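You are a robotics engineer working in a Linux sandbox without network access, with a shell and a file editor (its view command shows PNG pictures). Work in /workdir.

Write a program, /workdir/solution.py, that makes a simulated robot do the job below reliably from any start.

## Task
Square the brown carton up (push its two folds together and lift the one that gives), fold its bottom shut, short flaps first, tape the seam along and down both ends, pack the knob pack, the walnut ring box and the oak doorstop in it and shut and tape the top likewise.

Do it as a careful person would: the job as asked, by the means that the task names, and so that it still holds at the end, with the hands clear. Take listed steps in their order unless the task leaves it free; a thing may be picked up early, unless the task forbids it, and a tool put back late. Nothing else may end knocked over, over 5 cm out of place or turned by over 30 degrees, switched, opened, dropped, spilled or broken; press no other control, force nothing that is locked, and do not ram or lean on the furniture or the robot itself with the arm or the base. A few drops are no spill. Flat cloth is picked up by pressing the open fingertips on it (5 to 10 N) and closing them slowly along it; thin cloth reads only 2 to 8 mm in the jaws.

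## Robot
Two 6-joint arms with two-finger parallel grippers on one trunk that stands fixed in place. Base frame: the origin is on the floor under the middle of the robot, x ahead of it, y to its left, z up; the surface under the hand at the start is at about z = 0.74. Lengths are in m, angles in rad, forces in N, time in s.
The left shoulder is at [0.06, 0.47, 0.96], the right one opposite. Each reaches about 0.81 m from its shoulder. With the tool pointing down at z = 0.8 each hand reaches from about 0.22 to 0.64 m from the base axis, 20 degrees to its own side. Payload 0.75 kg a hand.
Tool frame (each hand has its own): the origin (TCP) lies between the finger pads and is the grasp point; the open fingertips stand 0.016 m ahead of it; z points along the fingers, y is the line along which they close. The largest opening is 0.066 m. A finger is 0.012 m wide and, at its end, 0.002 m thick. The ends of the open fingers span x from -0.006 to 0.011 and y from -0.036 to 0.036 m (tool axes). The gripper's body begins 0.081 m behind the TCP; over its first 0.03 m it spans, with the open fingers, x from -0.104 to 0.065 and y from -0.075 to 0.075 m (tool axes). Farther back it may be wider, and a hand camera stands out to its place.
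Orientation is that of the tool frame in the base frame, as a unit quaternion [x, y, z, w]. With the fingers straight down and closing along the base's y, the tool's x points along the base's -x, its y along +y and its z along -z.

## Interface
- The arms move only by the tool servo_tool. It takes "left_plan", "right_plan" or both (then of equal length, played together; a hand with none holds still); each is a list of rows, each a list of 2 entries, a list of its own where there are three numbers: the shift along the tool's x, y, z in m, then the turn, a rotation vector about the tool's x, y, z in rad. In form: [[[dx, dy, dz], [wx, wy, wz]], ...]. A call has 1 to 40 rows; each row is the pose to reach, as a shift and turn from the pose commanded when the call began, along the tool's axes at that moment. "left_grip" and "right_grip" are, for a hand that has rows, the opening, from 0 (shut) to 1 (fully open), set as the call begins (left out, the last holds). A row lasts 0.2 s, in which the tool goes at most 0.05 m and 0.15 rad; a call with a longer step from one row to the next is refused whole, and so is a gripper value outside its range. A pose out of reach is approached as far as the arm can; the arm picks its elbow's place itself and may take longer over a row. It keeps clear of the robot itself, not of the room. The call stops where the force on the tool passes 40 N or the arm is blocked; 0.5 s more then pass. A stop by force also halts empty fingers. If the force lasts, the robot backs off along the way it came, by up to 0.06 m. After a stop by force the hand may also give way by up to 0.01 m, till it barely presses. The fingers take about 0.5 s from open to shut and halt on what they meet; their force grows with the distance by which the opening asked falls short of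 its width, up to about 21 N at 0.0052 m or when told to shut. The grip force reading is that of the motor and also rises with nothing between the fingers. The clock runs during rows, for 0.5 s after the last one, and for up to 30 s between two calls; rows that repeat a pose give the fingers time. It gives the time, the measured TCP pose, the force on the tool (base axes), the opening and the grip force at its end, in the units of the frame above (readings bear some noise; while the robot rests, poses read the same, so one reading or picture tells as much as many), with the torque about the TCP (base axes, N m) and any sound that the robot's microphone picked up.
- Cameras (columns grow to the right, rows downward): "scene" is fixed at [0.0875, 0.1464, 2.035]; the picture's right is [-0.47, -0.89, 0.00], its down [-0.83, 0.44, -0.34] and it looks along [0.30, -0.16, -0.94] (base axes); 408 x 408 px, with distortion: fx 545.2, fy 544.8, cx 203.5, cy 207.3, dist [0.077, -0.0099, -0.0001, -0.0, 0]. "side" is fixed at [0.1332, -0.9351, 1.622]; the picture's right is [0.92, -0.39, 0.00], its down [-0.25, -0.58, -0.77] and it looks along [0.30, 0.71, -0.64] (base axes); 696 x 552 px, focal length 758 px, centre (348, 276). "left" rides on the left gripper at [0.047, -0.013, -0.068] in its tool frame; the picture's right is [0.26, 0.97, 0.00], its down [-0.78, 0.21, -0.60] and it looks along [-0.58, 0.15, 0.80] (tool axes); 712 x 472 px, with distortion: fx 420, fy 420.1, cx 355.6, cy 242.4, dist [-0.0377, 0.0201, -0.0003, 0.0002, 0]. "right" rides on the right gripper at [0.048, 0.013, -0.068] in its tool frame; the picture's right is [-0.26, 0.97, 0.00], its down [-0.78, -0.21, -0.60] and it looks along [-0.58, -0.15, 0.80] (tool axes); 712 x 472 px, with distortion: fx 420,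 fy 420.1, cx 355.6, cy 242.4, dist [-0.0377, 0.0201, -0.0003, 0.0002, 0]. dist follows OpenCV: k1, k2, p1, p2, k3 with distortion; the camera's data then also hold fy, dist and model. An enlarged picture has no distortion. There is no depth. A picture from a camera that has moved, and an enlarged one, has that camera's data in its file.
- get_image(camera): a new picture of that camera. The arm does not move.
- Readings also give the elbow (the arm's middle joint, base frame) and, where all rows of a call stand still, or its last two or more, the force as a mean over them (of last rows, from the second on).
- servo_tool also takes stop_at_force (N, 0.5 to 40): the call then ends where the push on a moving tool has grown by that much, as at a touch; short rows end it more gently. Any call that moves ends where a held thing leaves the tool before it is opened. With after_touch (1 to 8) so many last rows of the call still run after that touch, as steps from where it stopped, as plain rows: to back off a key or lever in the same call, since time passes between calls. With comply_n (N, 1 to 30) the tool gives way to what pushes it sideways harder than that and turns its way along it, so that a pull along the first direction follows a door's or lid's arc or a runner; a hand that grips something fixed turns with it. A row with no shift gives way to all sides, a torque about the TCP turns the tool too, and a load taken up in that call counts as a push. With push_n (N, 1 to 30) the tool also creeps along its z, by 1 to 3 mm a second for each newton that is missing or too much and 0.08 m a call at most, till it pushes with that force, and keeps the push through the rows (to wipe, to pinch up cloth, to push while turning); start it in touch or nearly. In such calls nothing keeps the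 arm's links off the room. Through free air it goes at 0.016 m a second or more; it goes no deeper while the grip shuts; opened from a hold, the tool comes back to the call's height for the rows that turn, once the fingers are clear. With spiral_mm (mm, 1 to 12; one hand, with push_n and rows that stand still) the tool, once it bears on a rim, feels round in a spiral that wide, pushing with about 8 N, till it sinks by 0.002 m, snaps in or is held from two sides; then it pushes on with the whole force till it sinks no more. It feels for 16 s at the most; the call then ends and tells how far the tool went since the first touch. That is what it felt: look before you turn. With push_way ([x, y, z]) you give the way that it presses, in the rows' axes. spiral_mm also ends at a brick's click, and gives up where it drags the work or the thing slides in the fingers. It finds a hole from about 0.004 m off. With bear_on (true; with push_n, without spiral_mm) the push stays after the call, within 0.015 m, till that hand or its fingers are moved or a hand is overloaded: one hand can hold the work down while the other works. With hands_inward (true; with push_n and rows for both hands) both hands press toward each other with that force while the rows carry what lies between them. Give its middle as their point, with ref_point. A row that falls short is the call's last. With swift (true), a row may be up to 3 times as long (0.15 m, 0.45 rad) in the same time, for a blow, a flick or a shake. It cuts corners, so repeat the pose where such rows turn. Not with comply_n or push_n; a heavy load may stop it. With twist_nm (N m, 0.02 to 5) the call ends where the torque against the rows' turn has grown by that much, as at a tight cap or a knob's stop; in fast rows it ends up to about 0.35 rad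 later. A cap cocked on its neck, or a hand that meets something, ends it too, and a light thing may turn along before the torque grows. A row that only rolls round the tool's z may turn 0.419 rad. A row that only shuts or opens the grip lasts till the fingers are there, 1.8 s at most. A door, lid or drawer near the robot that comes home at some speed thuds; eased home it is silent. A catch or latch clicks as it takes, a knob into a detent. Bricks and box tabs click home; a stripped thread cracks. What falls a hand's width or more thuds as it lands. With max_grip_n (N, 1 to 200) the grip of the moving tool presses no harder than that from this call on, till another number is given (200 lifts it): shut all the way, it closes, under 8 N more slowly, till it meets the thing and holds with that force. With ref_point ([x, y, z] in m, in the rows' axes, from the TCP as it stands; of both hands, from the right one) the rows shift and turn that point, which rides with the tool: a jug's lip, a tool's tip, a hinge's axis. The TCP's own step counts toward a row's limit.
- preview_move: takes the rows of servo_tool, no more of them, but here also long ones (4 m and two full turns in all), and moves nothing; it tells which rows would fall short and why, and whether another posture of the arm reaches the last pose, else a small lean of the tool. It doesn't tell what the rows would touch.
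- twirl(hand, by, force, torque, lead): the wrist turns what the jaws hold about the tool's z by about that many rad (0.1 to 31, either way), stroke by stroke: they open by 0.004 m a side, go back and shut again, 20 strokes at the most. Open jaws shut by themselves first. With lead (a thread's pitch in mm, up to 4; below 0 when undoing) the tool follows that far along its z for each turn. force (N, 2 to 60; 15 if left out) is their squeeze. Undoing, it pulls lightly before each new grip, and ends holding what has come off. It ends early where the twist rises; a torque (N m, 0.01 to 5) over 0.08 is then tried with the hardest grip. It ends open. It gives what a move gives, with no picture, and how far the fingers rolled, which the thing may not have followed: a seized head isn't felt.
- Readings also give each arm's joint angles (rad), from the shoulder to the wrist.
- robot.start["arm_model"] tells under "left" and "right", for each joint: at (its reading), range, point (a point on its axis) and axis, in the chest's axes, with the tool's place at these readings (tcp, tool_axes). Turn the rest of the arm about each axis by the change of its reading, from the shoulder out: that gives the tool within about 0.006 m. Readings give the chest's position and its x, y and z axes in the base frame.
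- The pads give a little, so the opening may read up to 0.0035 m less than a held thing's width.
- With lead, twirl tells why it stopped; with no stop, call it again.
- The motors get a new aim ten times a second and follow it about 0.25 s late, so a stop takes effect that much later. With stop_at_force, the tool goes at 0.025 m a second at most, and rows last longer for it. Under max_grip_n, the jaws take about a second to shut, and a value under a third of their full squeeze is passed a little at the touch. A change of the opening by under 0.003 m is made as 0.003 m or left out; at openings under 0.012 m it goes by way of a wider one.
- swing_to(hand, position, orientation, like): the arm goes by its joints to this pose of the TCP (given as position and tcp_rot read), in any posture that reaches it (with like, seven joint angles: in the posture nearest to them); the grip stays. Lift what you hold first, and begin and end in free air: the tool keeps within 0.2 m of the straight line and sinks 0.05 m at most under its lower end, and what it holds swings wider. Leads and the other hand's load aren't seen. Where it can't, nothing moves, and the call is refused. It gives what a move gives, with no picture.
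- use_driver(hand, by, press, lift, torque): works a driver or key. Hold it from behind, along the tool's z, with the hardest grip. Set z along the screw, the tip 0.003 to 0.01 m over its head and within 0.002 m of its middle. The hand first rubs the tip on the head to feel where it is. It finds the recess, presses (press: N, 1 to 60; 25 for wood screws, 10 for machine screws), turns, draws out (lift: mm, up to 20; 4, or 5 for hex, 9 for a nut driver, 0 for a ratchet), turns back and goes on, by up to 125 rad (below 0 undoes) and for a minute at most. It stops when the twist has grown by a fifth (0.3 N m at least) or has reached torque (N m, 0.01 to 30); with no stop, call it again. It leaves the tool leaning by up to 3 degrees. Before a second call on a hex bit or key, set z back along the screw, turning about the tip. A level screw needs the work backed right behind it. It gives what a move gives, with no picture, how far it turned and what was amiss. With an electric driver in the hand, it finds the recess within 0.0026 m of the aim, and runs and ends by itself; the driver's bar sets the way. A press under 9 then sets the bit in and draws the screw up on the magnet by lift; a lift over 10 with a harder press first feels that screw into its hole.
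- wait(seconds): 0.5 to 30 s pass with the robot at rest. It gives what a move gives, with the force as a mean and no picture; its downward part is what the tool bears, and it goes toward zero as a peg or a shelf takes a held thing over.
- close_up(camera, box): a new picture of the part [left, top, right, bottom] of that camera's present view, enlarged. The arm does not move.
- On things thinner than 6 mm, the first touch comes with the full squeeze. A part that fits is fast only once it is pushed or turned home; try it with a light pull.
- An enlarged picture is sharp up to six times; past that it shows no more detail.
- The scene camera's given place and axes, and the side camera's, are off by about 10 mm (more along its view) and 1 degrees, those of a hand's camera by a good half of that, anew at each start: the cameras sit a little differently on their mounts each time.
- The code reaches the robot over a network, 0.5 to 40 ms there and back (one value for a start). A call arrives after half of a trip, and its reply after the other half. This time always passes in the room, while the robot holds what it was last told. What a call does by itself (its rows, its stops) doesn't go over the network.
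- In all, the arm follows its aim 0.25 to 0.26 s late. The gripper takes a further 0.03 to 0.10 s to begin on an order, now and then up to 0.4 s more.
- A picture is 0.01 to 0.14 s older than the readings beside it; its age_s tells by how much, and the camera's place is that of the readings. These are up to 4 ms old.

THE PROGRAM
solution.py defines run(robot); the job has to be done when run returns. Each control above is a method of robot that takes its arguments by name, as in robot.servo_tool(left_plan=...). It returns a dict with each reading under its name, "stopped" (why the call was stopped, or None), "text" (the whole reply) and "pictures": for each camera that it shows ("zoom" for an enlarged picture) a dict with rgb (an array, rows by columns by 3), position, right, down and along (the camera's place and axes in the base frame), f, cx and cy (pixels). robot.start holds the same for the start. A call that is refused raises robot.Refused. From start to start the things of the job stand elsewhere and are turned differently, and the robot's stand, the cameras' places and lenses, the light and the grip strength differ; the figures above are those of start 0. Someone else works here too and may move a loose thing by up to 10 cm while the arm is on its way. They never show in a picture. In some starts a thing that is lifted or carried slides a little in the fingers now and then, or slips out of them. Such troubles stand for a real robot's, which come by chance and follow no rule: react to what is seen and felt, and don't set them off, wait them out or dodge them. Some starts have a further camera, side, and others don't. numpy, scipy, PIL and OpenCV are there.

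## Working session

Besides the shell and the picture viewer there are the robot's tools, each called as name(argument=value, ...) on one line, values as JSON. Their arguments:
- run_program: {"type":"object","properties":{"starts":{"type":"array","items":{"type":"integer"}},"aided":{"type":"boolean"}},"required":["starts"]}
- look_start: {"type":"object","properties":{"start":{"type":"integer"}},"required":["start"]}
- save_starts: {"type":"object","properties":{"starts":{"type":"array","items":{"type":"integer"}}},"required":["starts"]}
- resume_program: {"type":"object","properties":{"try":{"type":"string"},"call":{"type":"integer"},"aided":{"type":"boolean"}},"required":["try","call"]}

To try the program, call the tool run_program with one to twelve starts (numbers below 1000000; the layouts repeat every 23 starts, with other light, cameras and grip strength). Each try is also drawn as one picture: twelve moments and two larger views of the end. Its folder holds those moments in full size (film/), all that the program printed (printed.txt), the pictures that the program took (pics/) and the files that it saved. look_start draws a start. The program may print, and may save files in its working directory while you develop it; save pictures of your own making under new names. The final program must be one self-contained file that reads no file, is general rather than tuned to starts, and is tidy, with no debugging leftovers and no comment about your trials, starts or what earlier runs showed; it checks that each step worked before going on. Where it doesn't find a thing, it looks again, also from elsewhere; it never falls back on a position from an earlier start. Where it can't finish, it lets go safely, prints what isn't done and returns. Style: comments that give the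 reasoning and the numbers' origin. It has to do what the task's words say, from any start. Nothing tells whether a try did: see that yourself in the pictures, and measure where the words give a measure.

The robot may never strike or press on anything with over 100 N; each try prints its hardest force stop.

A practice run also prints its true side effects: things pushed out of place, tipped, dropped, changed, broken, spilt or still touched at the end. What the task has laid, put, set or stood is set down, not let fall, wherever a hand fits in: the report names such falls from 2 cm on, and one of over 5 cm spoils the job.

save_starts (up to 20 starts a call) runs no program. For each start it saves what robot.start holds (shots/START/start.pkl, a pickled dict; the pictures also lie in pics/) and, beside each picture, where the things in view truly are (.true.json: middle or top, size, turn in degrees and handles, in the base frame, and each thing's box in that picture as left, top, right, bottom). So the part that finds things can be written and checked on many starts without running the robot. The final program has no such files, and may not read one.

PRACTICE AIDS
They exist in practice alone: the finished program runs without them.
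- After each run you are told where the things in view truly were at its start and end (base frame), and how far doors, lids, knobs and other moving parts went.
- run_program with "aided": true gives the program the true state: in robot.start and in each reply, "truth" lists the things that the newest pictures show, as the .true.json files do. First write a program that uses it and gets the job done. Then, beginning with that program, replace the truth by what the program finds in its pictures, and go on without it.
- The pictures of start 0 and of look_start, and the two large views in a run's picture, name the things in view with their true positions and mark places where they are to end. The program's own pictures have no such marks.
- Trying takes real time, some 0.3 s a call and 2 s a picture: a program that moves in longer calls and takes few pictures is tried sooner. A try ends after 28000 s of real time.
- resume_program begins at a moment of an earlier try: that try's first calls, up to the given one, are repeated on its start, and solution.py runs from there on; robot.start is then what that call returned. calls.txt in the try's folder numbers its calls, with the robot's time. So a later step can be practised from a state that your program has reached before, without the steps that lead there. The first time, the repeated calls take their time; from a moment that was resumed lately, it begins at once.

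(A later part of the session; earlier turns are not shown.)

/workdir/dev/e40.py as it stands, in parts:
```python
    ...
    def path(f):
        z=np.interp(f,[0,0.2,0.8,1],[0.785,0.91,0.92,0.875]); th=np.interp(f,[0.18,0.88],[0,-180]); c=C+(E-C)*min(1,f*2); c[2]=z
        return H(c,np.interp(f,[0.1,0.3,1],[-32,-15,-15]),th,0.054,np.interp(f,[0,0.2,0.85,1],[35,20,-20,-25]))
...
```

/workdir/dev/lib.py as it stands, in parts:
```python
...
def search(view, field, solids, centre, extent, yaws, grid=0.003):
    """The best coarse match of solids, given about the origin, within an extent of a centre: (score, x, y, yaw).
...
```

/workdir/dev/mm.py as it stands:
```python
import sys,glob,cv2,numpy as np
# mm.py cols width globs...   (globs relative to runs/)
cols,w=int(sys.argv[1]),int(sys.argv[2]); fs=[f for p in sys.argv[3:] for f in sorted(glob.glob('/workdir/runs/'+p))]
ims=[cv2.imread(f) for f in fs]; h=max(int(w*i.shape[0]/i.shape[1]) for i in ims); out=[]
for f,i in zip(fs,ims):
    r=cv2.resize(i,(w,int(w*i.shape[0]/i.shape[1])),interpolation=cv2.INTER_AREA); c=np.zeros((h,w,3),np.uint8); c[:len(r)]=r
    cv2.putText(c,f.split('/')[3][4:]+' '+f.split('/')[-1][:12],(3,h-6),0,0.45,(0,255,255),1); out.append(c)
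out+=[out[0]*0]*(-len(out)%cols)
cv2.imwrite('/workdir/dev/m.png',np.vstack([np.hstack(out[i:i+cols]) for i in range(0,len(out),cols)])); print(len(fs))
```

View /workdir/runs/113_start122/film.png

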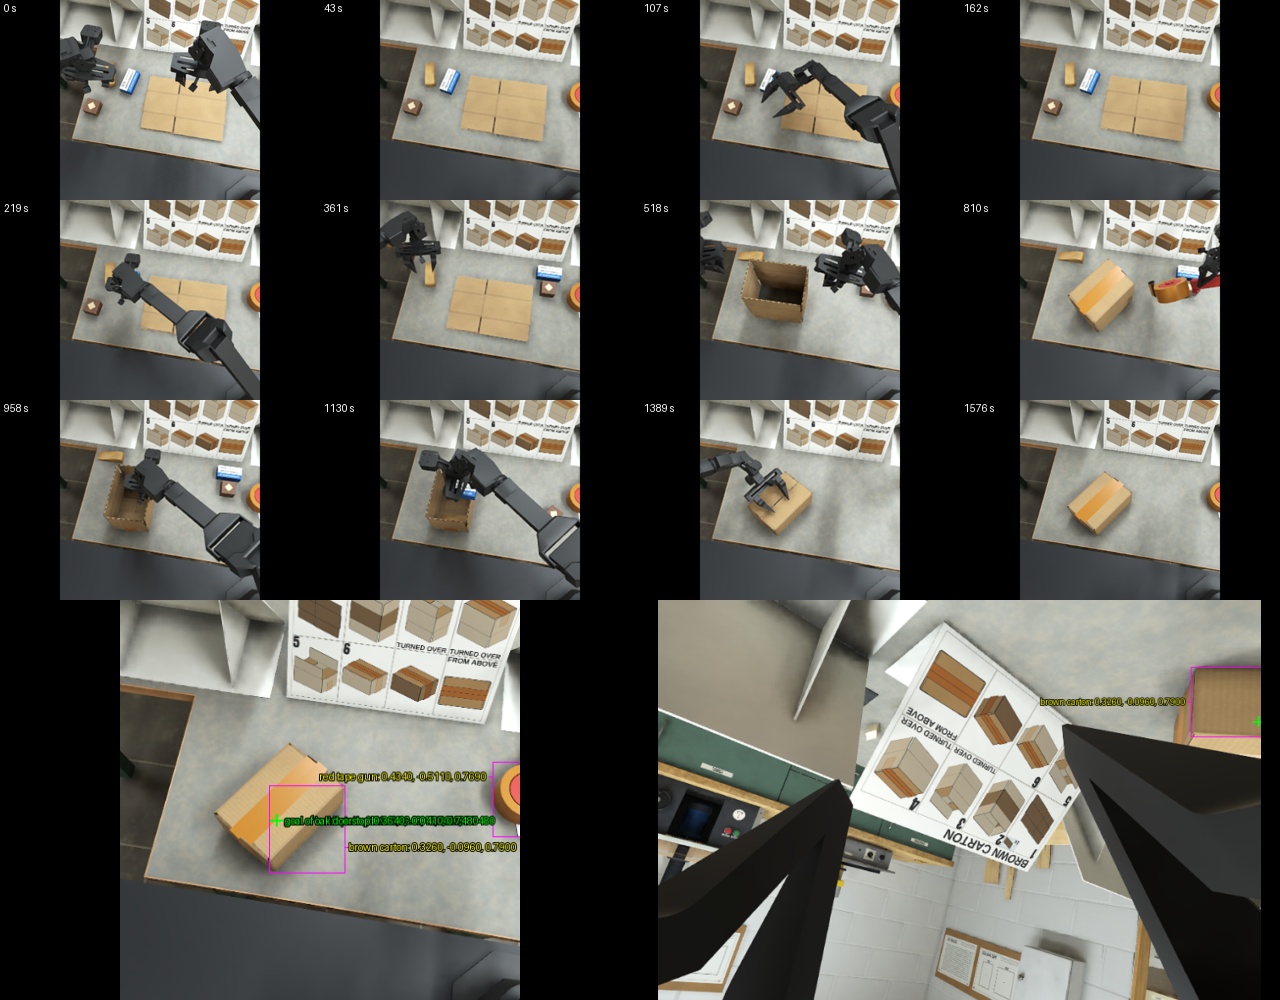

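```bash
cd /workdir; for s in 113 117 118 123; do echo == $s; cat runs/113_start$s/printed.txt; done
```

```text
== 113
Trouble: stopped in row 7 (right hand): the held thing left the tool; the commanded pose is now the measured one
The carton is packed, shut and taped.
== 117
Trouble: the tape gun is not in the hand
The carton is packed, shut and taped.
== 118
Trouble: stopped in row 7 (left hand): the held thing left the tool; the commanded pose is now the measured one
The carton is packed, shut and taped.
== 123
Trouble: stopped in row 6 (right hand): the held thing left the tool; the commanded pose is now the measured one
The carton is packed, shut and taped.
```

```bash
cd /workdir; ls runs/113_start122/pics/*.png | awk -F/ '{print $NF}' | tr '\n' ' ' | tail -c 2500; echo; sed -n 1,12p runs/113_start122/calls.txt; grep -n "def " src/*.py | wc -l; ls src; wc -l src/*.py
```

```text
38_zoom.png 139_zoom.png 140_zoom.png 141_zoom.png 145_right.png 148_right.png 152_right.png 155_right.png 164_zoom.png 165_zoom.png 166_zoom.png 171_zoom.png 183_zoom.png 184_zoom.png 185_zoom.png 186_zoom.png 187_zoom.png 188_zoom.png 193_right.png 196_right.png 200_right.png 204_right.png 211_zoom.png 212_zoom.png 213_zoom.png 214_zoom.png 218_left.png 224_left.png 231_left.png 233_left.png 245_zoom.png 246_zoom.png 247_zoom.png 253_zoom.png 256_zoom.png 277_zoom.png 278_zoom.png 279_zoom.png 280_zoom.png 285_zoom.png 292_zoom.png 296_zoom.png 306_zoom.png 307_zoom.png 310_zoom.png 334_zoom.png 335_zoom.png 336_zoom.png 337_zoom.png 338_zoom.png 340_zoom.png 355_zoom.png 357_zoom.png 384_zoom.png 392_zoom.png 394_right.png 398_right.png 417_right.png 418_zoom.png 429_right.png 430_zoom.png 431_zoom.png 437_right.png 438_zoom.png 439_zoom.png 442_right.png 443_zoom.png 474_right.png 475_zoom.png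 476_zoom.png 495_right.png 496_zoom.png 505_zoom.png 506_zoom.png 507_zoom.png 508_zoom.png 509_zoom.png 510_zoom.png 511_zoom.png 512_zoom.png 513_zoom.png 516_right.png 518_zoom.png 519_zoom.png 523_left.png 524_right.png 526_zoom.png 527_zoom.png 528_zoom.png 529_zoom.png 532_zoom.png 539_zoom.png 540_zoom.png 541_zoom.png 542_zoom.png 549_zoom.png 557_zoom.png 558_zoom.png 559_zoom.png 560_zoom.png 561_zoom.png 565_zoom.png 579_zoom.png 580_zoom.png 581_zoom.png 582_zoom.png 583_zoom.png 584_zoom.png 585_zoom.png 589_left.png 592_left.png 600_left.png 602_zoom.png 603_left.png 622_zoom.png 623_zoom.png 624_zoom.png 625_zoom.png 626_zoom.png 627_zoom.png 631_zoom.png 632_zoom.png 633_zoom.png 635_right.png 638_right.png 644_right.png 646_right.png 653_zoom.png 657_right.png 663_right.png 668_right.png 671_right.png 678_zoom.png 679_zoom.png 681_right.png 684_right.png 688_right.png 691_zoom.png 692_right.png 707_zoom.png 708_zoom.png 709_zoom.png 711_right.png 714_right.png 719_right.png 721_zoom.png 722_right.png 739_zoom.png 741_zoom.png 754_zoom.png 757_zoom.png 778_zoom.png 779_zoom.png 781_zoom.png 793_zoom.png 795_zoom.png 823_zoom.png 831_zoom.png 833_right.png 839_right.png 855_right.png 856_zoom.png 865_right.png 866_zoom.png 867_zoom.png 873_right.png 874_zoom.png 875_zoom.png 878_right.png 879_zoom.png 907_right.png 908_zoom.png 909_zoom.png 928_right.png 929_zoom.png 939_zoom.png 940_zoom.png 941_zoom.png 942_zoom.png 943_zoom.png 944_zoom.png 945_zoom.png 946_zoom.png 947_zoom.png 950_right.png 952_zoom.png 953_zoom.png 956_left.png 957_right.png 
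1 5.0 s servo_tool
2 5.0 s get_image
3 11.1 s servo_tool
4 11.1 s get_image
5 17.2 s servo_tool
6 17.2 s close_up
7 25.4 s servo_tool
8 25.4 s close_up
9 30.3 s servo_tool
10 30.3 s close_up
11 34.4 s servo_tool
12 34.4 s close_up
241
a_core.py
b_view.py
c_cal.py
d_things.py
e_look.py
f_items.py
g_square.py
h_flip.py
i_flaps.py
j_tape.py
k_pack.py
z_job.py
   490 src/a_core.py
   168 src/b_view.py
   137 src/c_cal.py
   145 src/d_things.py
   131 src/e_look.py
   294 src/f_items.py
   150 src/g_square.py
   182 src/h_flip.py
   111 src/i_flaps.py
   356 src/j_tape.py
    82 src/k_pack.py
    70 src/z_job.py
  2316 total
```

```bash
cd /workdir; python3 dev/mm.py 4 320 '113_start*/film/11_*.png'
```

```text
12
```

View /workdir/dev/m.png

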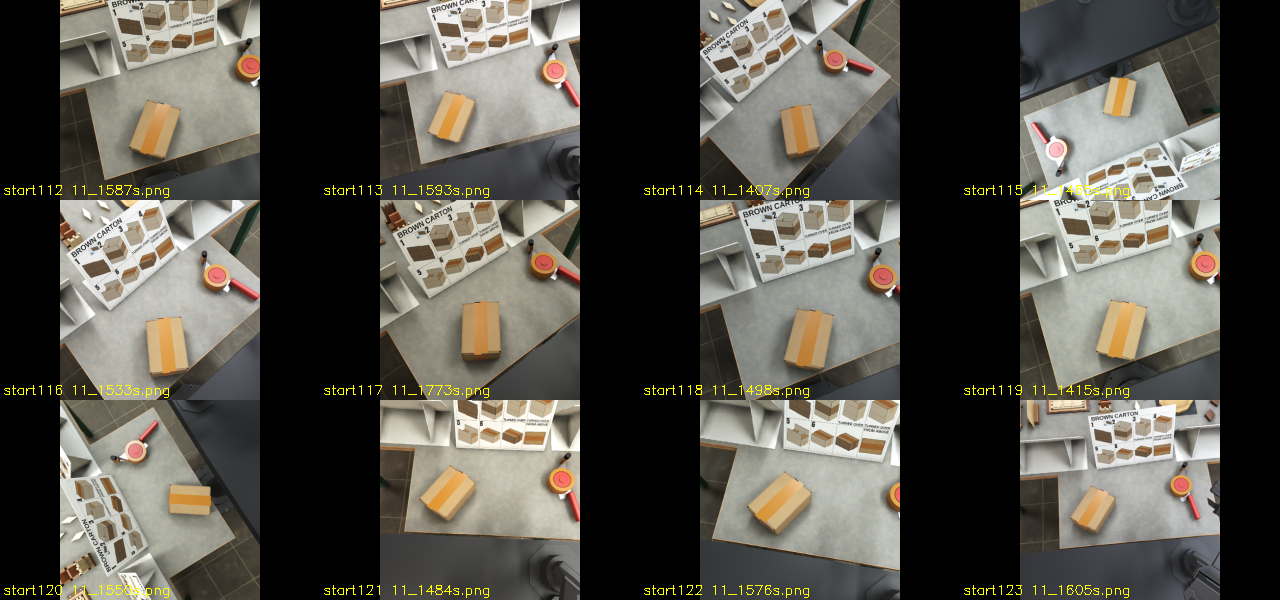

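```bash
cd /workdir; cat > dev/ends.py <<'E'
import sys,glob,cv2,numpy as np,os,re
# ends.py run : the last two hand-camera pictures of each try
run=sys.argv[1]; out=[]
for d in sorted(glob.glob('/workdir/runs/%s_start*'%run)):
    fs=sorted([f for f in glob.glob(d+'/pics/*.png') if re.search('_(left|right)',f)],key=lambda f:int(os.path.basename(f).split('_')[0]))
    for f in fs[-2:]:
        i=cv2.resize(cv2.imread(f),(356,236),interpolation=cv2.INTER_AREA)
        cv2.putText(i,d.split('_')[-1]+' '+os.path.basename(f),(3,230),0,0.45,(0,255,255),1); out.append(i)
cols=4
out+=[out[0]*0]*(-len(out)%cols)
cv2.imwrite('/workdir/dev/m.png',np.vstack([np.hstack(out[i:i+cols]) for i in range(0,len(out),cols)]))
E
python3 dev/ends.py 113
```

```text
(no output)
```

View /workdir/dev/m.png

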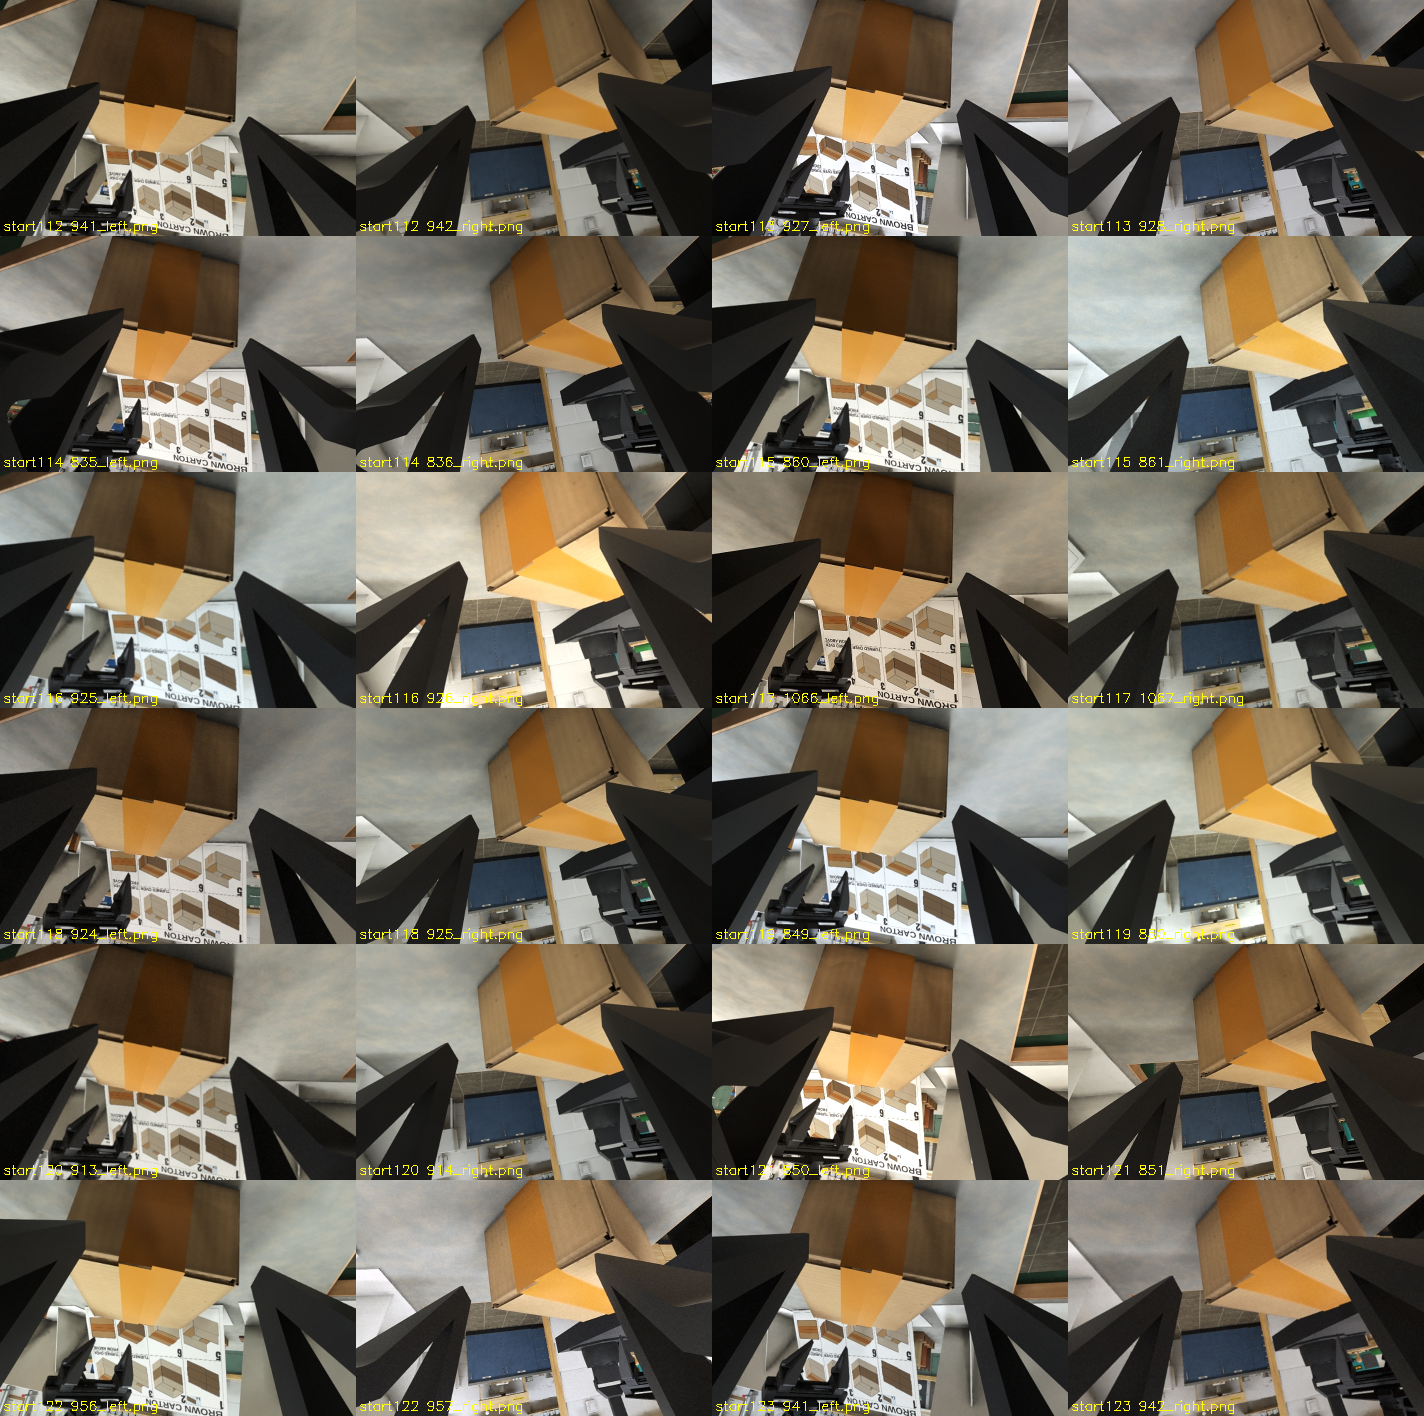

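```bash
cd /workdir; python3 dev/mm.py 4 320 '113_start122/pics/60[23]*.png' '113_start122/pics/653*.png' '113_start122/pics/678*.png' '113_start122/pics/69[12]*.png' '113_start122/pics/707*.png' '113_start122/pics/72[12]*.png' '113_start122/pics/739*.png' '113_start122/pics/741*.png' '113_start122/pics/754*.png'; cat src/k_pack.py src/z_job.py
```

```text
12


# ----------------------------------------------------------------------------------------- packing

# Where the fingertips let each item go along the seam, how the hand leans for that, and how high the item then is.
# The finger rail just fits between the short flaps, so the hand leans to reach toward the ends.
STOWAGE = {"knob pack": (0.056, 24, 0.018), "oak doorstop": (-0.052, -23, 0.018), "walnut ring box": (-0.002, 0, 0.008)}
FLOOR = 0.008


class Packer(Taper):
    """Lays the items side by side across the upright carton."""

    def stow_path(self, arm, item, grip):
        """The hand's poses from over the carton down to where it lets go.

        The item goes in at the middle. Lower down it moves close to the far long wall, which makes room for the
        hand's camera on the near side and brings the hand's bulky side clear of the far flap.
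        """
        along, lean, high = STOWAGE[item.name]
        nominal = turn_y(-PACK_TILT) @ DOWN
        grip = turn_z(90 * round(yaw_of(nominal @ inv(grip)) / 90)) @ grip
        off_centre = grip[0, 3]

        def hand(share, across, up):
            tip = (share * along, -arm.side * across, FLOOR + grip[2, 3] + up)
            return self.carton.facing(0) @ shift(*tip) @ turn_y(-share * lean) @ turn_z(-90 * arm.side) @ nominal

        aside = min(0.048, off_centre + 0.060 - np.vstack(item.shape())[:, 0].max())
        return [hand(0, off_centre - 0.03, 0.20), hand(0, off_centre, 0.175), hand(0, off_centre, 0.135),
                hand(0, aside, 0.085), hand(1, aside, 0.06), hand(1, aside, high)]

    def packing_ways(self, item):
        return self.ways(item, item.pose, self.in_the_way_of(item), leans=())

    def gets_at(self, item, carton):
        """Whether the item could be taken for packing, at once or after being set elsewhere, with the carton at a pose."""
        state, self.carton.state = self.carton.state, np.r_[carton[:2, 3], 0, self.carton.state[3:]]
        result = any(self.packing_ways(item)) or self.plan_move(item, [])
        self.carton.state = state
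        return result

    def pack(self):
        def choose():
            aside = PACKING_PLACE @ shift(y=-0.14 if item.state[1] > -0.06 else 0.08)
            if not self.gets_at(item, self.carton.facing(0)) and self.gets_at(item, aside):
                self.turn_by_flap(aside, slack=2.5)     # the other hand slides it back
            self.rearrange(lambda other: other is item and not any(self.packing_ways(item)), [])
            return next(self.packing_ways(item)), None

        self.packing = False
        self.turn_by_flap(PACKING_PLACE, slack=1.25)
        self.packing = True
        for item in self.items:
            self.find(item)
        # The ring box goes in last, between the others, unless they have proved hard to get at.
        item = min(self.items, key=lambda item: item.tries + 1.6 * (item.period == 90) - 0.5 * any(self.packing_ways(item)))
        item.tries += 1
        arm, grip, _ = self.pick(item, choose)
        if not self.in_place(PACKING_PLACE, slack=2.5):
            self.turn_by_flap(PACKING_PLACE, slack=1.25)
        arm.busy = True
        self.close_in(self.carton, lambda: {arm: self.stow_path(arm, item, grip)})
        path = self.stow_path(arm, item, self.check_hold(arm, item, grip))
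        self.settle({arm: path[1]})
        for pose in path[2:-1]:
            self.settle({arm: pose}, step=0.01, turn=0.08, within=0.003)
        for aside in (0, -0.008, 0.008, 0):     # it is not forced down on an item that is in its way
            self.move({arm: [shift(aside) @ pose for pose in path[-2:]]}, step=0.01)
            if arm.pressure < 4:
                self.catch_up([arm], 0.003)
                break
        self.debug("stow")
        slipped = arm.width < item.width - 0.007
        self.grip([arm], item.width + 0.01)
        arm.busy = False
        self.move({arm: path[-2::-1]}, step=0.015)
        self.debug("packed")
        self.park(arm)
        if slipped and self.look_for(item):      # if it is not on the table, it has fallen into the carton
            raise Failed(f"the {item.name} has fallen beside the carton")
        self.items.remove(item)


# ----------------------------------------------------------------------------------------- the job

class Job(Packer):
    """Runs the steps, and after any trouble gets the hands clear so that the step can begin anew."""

    def let_go(self):
        reply = self.robot.wait(seconds=1)      # fingers that have lost their load are still closing
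        for arm in self.arms:
            arm.read(reply)
            arm.busy = False
            if arm.width < 0.012:   # nothing that is carried is this thin
                arm.load = []
        pinching = [arm for arm in self.arms if 0.0005 < arm.width < 0.012]
        if pinching:
            self.grip(pinching, 0.033)
        clear = self.carton.top + 0.06
        for arm in self.arms:
            back = shift(z=0.01) @ arm.goal @ shift(z=-0.025)
            low = arm.outline(arm.posture)[:, 2].min()
            if low < clear:
                with suppress(Failed):      # at the end of its reach the arm gets clear by parking
                    self.move({arm: [back, shift(z=clear - low) @ back]}, step=0.015)
        self.park(*(arm for arm in self.arms if not arm.load))      # a parked hand is not over the table
        for arm in self.arms:
            with suppress(self.robot.Refused):      # a row that fell short has left the command unknown
                self.swing_to(arm, arm.posture)
            if arm.load:
                arm.put_back()

    def succeeds(self, step, *arguments):
        try:
            step(*arguments)
            return True
        except (Failed, self.robot.Refused) as trouble:
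            print(f"Trouble: {trouble}")
        for _ in range(3):
            with suppress(Failed, self.robot.Refused):
                self.let_go()
                break
        return False

    def steps(self):
        yield "measuring the robot", self.calibrate
        yield "finding the things", self.survey
        yield "squaring the carton up", self.square_up
        yield "standing it bottom up", self.stand_up
        yield "shutting and taping the bottom", self.shut
        yield "turning it over", self.turn_over
        for which in ("first", "second", "third"):
            yield f"packing the {which} item", self.pack
        yield "shutting and taping the top", self.shut

    def square_up(self):
        self.drag()
        self.square()

    def debug(self, *a):
        pass


def run(robot):
    job = Job(robot)
    steps = list(job.steps())
    for done, (_, step) in enumerate(steps):
        if not any(job.succeeds(step) for _ in range(4)):
            print("Not done:", "; ".join(name for name, _ in steps[done:]))
            return
    print("The carton is packed, shut and taped.")
```

View /workdir/dev/m.png

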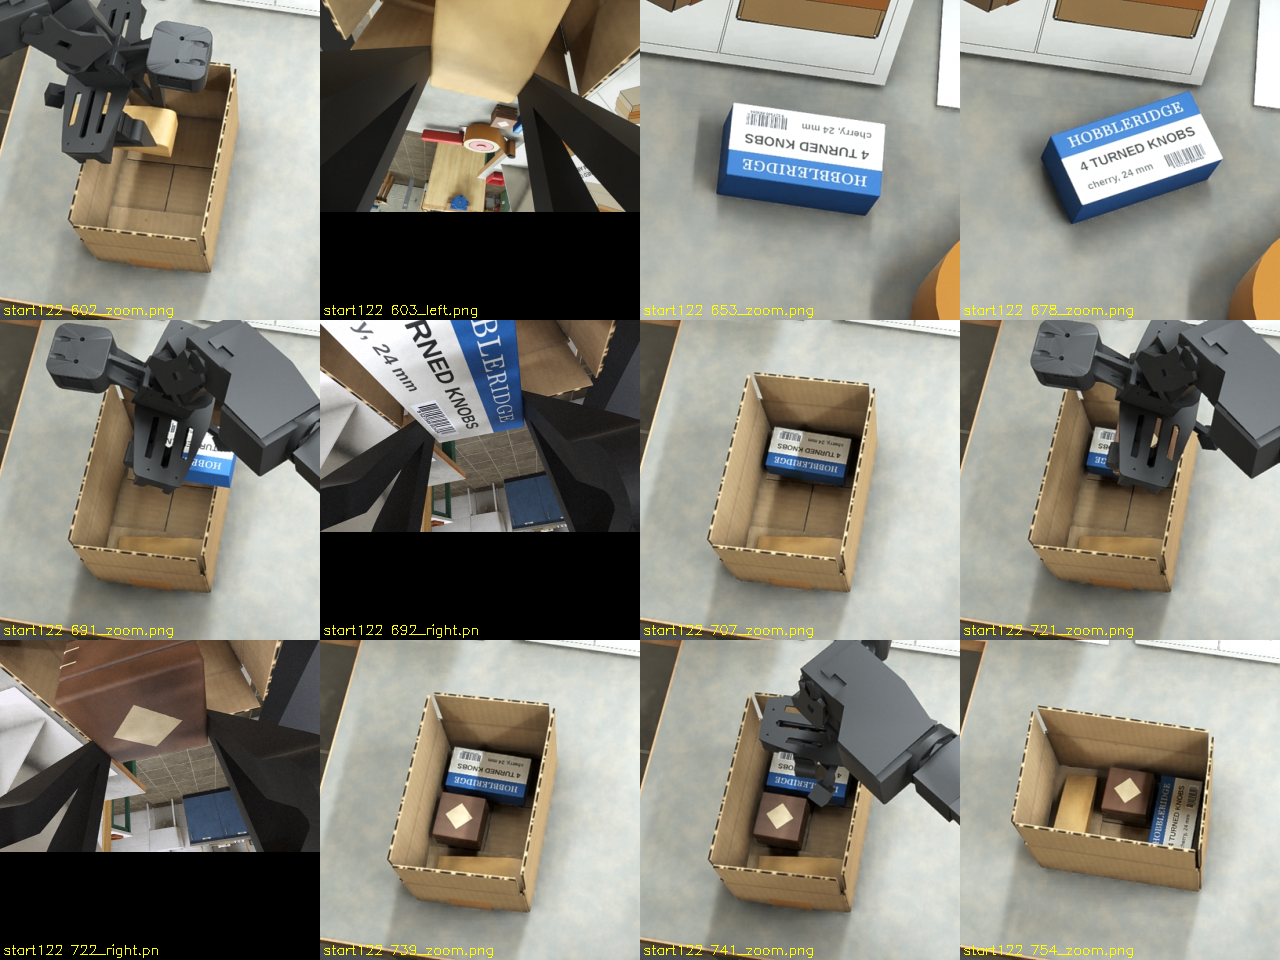

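```bash
cd /workdir; for s in 113 117 118 123; do echo == $s; grep -n -i -E "wait|stop|left the" runs/113_start$s/calls.txt | head -20; done; tail -3 runs/113_start113/calls.txt
```

```text
== 113
129:129 273.1 s wait
301:301 590.3 s wait
706:706 1300.3 s wait
== 117
280:280 546.1 s wait
671:671 1220.7 s wait
817:817 1443.8 s wait
== 118
175:175 313.3 s wait
289:289 525.2 s wait
701:701 1207.1 s wait
== 123
172:172 340.8 s wait
336:336 643.3 s wait
723:723 1317.5 s wait
868 1585.1 s get_image
869 1585.1 s get_image
870 1593.1 s servo_tool
```

```bash
cd /workdir; grep -n "wait(" src/*.py; for s in 113 117 118 123; do echo == $s; ls runs/113_start$s/pics/*.png | awk -F/ '{print $NF}' | sort -n | tr '\n' ' ' | sed 's/.png//g' | cut -c1-1500; echo; done
```

```text
src/i_flaps.py:58:        self.robot.wait(seconds=20)
src/z_job.py:9:        reply = self.robot.wait(seconds=1)      # fingers that have lost their load are still closing
== 113
000_left 000_right 000_scene 000_side 003_scene 006_left 009_zoom 012_zoom 014_zoom 017_zoom 020_zoom 028_zoom 030_zoom 034_zoom 037_zoom 041_right 044_zoom 048_zoom 051_zoom 054_zoom 056_zoom 059_zoom 064_zoom 067_zoom 069_zoom 073_zoom 075_zoom 076_zoom 077_zoom 078_zoom 079_zoom 080_zoom 081_zoom 082_zoom 083_zoom 084_zoom 085_scene 104_zoom 105_zoom 106_zoom 107_zoom 128_zoom 129_zoom 130_zoom 131_zoom 132_zoom 133_zoom 134_zoom 135_zoom 136_zoom 137_zoom 138_zoom 139_zoom 141_right 148_right 161_zoom 162_zoom 163_zoom 164_zoom 165_zoom 167_right 170_right 177_right 179_right 189_zoom 190_zoom 191_zoom 192_zoom 195_right 200_right 206_right 208_right 220_zoom 224_left 227_left 231_left 233_left 241_zoom 242_zoom 243_zoom 248_zoom 260_zoom 261_zoom 262_zoom 263_zoom 264_zoom 267_zoom 271_zoom 290_zoom 291_zoom 292_zoom 293_zoom 298_zoom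 304_zoom 307_zoom 318_zoom 319_zoom 321_zoom 345_zoom 346_zoom 347_zoom 348_zoom 349_zoom 351_zoom 362_zoom 364_zoom 389_zoom 397_zoom 399_right 405_right 421_right 422_zoom 432_right 433_zoom 434_zoom 440_right 441_zoom 442_zoom 445_right 446_zoom 474_right 475_zoom 476_zoom 494_right 495_zoom 503_zoom 504_zoom 505_zoom 508_left 509_right 511_zoom 512_zoom 513_zoom 514_zoom 517_zoom 525_zoom 526_zoom 527_zoom 528_zoom 534_zoom 544_zoom 545_zoom 546_zoom 547_zoom 548_zoom 552_zoom 565_zoom 566_zoom 567_zoom 568_zoom 569_zoom 570_zoom 571_zoom 573_right 576_right 581_right 585_zoom 586_right 600_zoom 601_zoom 602_zoom 603_zoom 604_zoom 605_z

== 117
000_left 000_right 000_scene 000_side 003_scene 006_left 008_zoom 011_zoom 014_zoom 016_zoom 019_zoom 025_zoom 028_zoom 031_zoom 034_zoom 038_right 041_zoom 046_zoom 050_zoom 053_zoom 055_zoom 058_zoom 063_zoom 065_zoom 068_zoom 070_zoom 073_zoom 074_zoom 075_zoom 076_zoom 077_zoom 078_zoom 079_zoom 080_zoom 081_zoom 082_zoom 083_scene 103_zoom 104_zoom 105_zoom 106_zoom 127_zoom 128_zoom 129_zoom 130_zoom 131_zoom 132_zoom 133_zoom 134_zoom 135_zoom 136_zoom 137_zoom 138_zoom 140_right 144_right 149_right 151_right 159_zoom 160_zoom 161_zoom 162_zoom 165_left 168_left 176_left 179_left 191_zoom 192_zoom 193_zoom 197_zoom 212_zoom 213_zoom 214_zoom 215_zoom 216_zoom 217_zoom 219_left 224_left 229_left 231_left 243_zoom 244_zoom 245_zoom 247_zoom 251_zoom 269_zoom 270_zoom 271_zoom 272_zoom 274_zoom 282_zoom 287_zoom 297_zoom 298_zoom 301_zoom 323_zoom 324_zoom 325_zoom 326_zoom 327_zoom 329_zoom 339_zoom 341_zoom 368_zoom 376_zoom 378_right 385_right 401_right 402_zoom 411_right 412_zoom 413_zoom 419_right 420_zoom 421_zoom 423_right 424_zoom 455_right 456_zoom 457_zoom 476_right 477_zoom 486_zoom 487_zoom 488_zoom 491_left 492_right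 495_zoom 496_zoom 497_zoom 498_zoom 501_zoom 511_zoom 512_zoom 513_zoom 514_zoom 515_zoom 518_left 521_left 528_left 530_left 538_zoom 539_zoom 540_zoom 547_zoom 557_zoom 558_zoom 559_zoom 560_zoom 561_zoom 565_zoom 579_zoom 580_zoom 581_zoom 582_zoom 583_zoom 584_zoom 585_zoom 589_left 595_left 600_left 602_zoom 603_left 619_zoom 620_zoom 621_zo

== 118
000_left 000_right 000_scene 000_side 002_scene 005_left 008_zoom 010_zoom 013_zoom 016_zoom 019_zoom 025_zoom 028_zoom 030_zoom 033_zoom 037_right 040_zoom 043_zoom 046_zoom 049_zoom 051_zoom 054_zoom 059_zoom 062_zoom 064_zoom 067_zoom 069_zoom 070_zoom 071_zoom 072_zoom 073_zoom 074_zoom 075_zoom 076_zoom 082_right 084_zoom 085_zoom 086_zoom 087_zoom 088_zoom 089_zoom 090_scene 109_zoom 110_zoom 111_zoom 112_zoom 129_zoom 130_zoom 131_zoom 132_zoom 133_zoom 134_zoom 135_zoom 136_zoom 137_zoom 138_zoom 139_zoom 140_zoom 143_left 146_left 153_left 156_left 166_zoom 167_zoom 168_zoom 170_zoom 184_zoom 185_zoom 186_zoom 187_zoom 188_zoom 189_zoom 193_left 199_left 209_zoom 210_zoom 211_zoom 212_zoom 213_zoom 216_left 219_left 223_left 225_left 235_zoom 236_zoom 237_zoom 242_zoom 248_zoom 272_zoom 273_zoom 274_zoom 275_zoom 279_zoom 287_zoom 290_zoom 302_zoom 303_zoom 306_zoom 331_zoom 332_zoom 333_zoom 334_zoom 335_zoom 337_zoom 353_zoom 355_zoom 378_zoom 387_zoom 390_right 397_right 413_right 414_zoom 424_right 425_zoom 426_zoom 433_right 434_zoom 435_zoom 440_right 441_zoom 469_right 470_zoom 471_zoom 492_right 493_zoom 501_zoom 502_zoom 503_zoom 507_left 508_right 510_zoom 511_zoom 512_zoom 513_zoom 516_zoom 523_zoom 524_zoom 525_zoom 526_zoom 533_zoom 543_zoom 544_zoom 545_zoom 546_zoom 547_zoom 551_zoom 563_zoom 564_zoom 565_zoom 566_zoom 567_zoom 568_zoom 569_zoom 570_zoom 574_left 580_left 585_left 587_left 595_zoom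 596_zoom 597_zoom 599_left 602_left 608_left 610_zoom 

== 123
000_left 000_right 000_scene 000_side 003_scene 006_left 008_zoom 011_zoom 014_zoom 017_zoom 023_zoom 026_zoom 028_zoom 031_zoom 035_right 038_zoom 041_zoom 043_zoom 046_zoom 049_zoom 052_zoom 058_zoom 060_zoom 063_zoom 067_zoom 069_zoom 070_zoom 071_zoom 072_zoom 073_zoom 074_zoom 075_zoom 076_zoom 077_zoom 079_zoom 080_scene 101_zoom 102_zoom 103_zoom 104_zoom 125_zoom 126_zoom 127_zoom 128_zoom 129_zoom 130_zoom 131_zoom 132_zoom 133_zoom 134_zoom 135_zoom 136_zoom 140_right 143_right 148_right 151_right 162_zoom 163_zoom 164_zoom 169_zoom 183_zoom 184_zoom 185_zoom 186_zoom 187_zoom 188_zoom 192_right 196_right 209_zoom 210_zoom 211_zoom 212_zoom 213_zoom 215_left 218_left 227_left 229_left 241_zoom 243_right 246_right 254_right 257_right 263_zoom 264_zoom 265_zoom 266_zoom 268_right 271_right 280_right 282_right 293_zoom 294_zoom 295_zoom 301_zoom 304_zoom 321_zoom 322_zoom 323_zoom 324_zoom 328_zoom 335_zoom 338_zoom 349_zoom 350_zoom 352_zoom 382_zoom 383_zoom 384_zoom 385_zoom 386_zoom 389_zoom 404_zoom 406_zoom 436_zoom 445_zoom 447_right 454_right 470_right 471_zoom 480_right 481_zoom 482_zoom 489_right 490_zoom 491_zoom 496_right 497_zoom 532_right 533_zoom 534_zoom 554_right 555_zoom 562_zoom 563_zoom 564_zoom 567_left 568_right 571_zoom 572_zoom 573_zoom 574_zoom 577_zoom 586_zoom 587_zoom 588_zoom 589_zoom 595_zoom 608_zoom 609_zoom 610_zoom 611_zoom 612_zoom 616_zoom 631_zoom 632_zoom 633_zoom 634_zoom 635_zoom 636_zoom 637_zoom 639_right 641_right 645_right 64
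```

```bash
cd /workdir; python3 dev/mm.py 5 256 '113_start113/pics/136*.png' '113_start113/pics/14[18]*.png' '113_start113/pics/16[127]*.png' '113_start118/pics/19[39]*.png' '113_start118/pics/209*.png' '113_start118/pics/21[06]*.png' '113_start123/pics/19[26]*.png' '113_start123/pics/209*.png' '113_start123/pics/21[05]*.png'; grep -n -B4 -A6 "^671 " runs/113_start117/calls.txt; ls runs/113_start117/pics/*.png | awk -F/ '{print $NF}' | sort -n | tr '\n' ' ' | sed 's/.png//g' | cut -c1480-2600
```

```text
16
667-667 1197.2 s servo_tool
668-668 1198.1 s servo_tool
669-669 1199.1 s servo_tool
670-670 1200.2 s servo_tool
671:671 1220.7 s wait
672-672 1224.5 s servo_tool
673-673 1229.4 s servo_tool
674-674 1229.4 s close_up
675-675 1229.6 s close_up
676-676 1234.8 s servo_tool
677-677 1234.9 s close_up
_zoom 620_zoom 621_zoom 622_zoom 623_zoom 625_left 630_left 636_left 638_zoom 639_left 656_zoom 657_zoom 658_zoom 660_right 663_right 668_right 670_zoom 671_right 684_zoom 687_zoom 698_zoom 701_zoom 729_zoom 730_zoom 732_zoom 744_zoom 746_zoom 781_zoom 787_zoom 789_right 794_right 810_right 811_zoom 820_right 821_zoom 822_zoom 829_right 830_zoom 831_zoom 834_right 835_zoom 863_right 864_zoom 865_zoom 887_right 888_zoom 896_zoom 897_zoom 898_zoom 899_zoom 900_zoom 902_zoom 910_zoom 912_zoom 941_zoom 950_zoom 952_right 959_right 975_right 976_zoom 985_right 986_zoom 987_zoom 993_right 994_zoom 995_zoom 998_right 999_zoom 1030_right 1031_zoom 1032_zoom 1050_right 1051_zoom 1060_zoom 1061_zoom 1062_zoom 1066_left 1067_right 
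```

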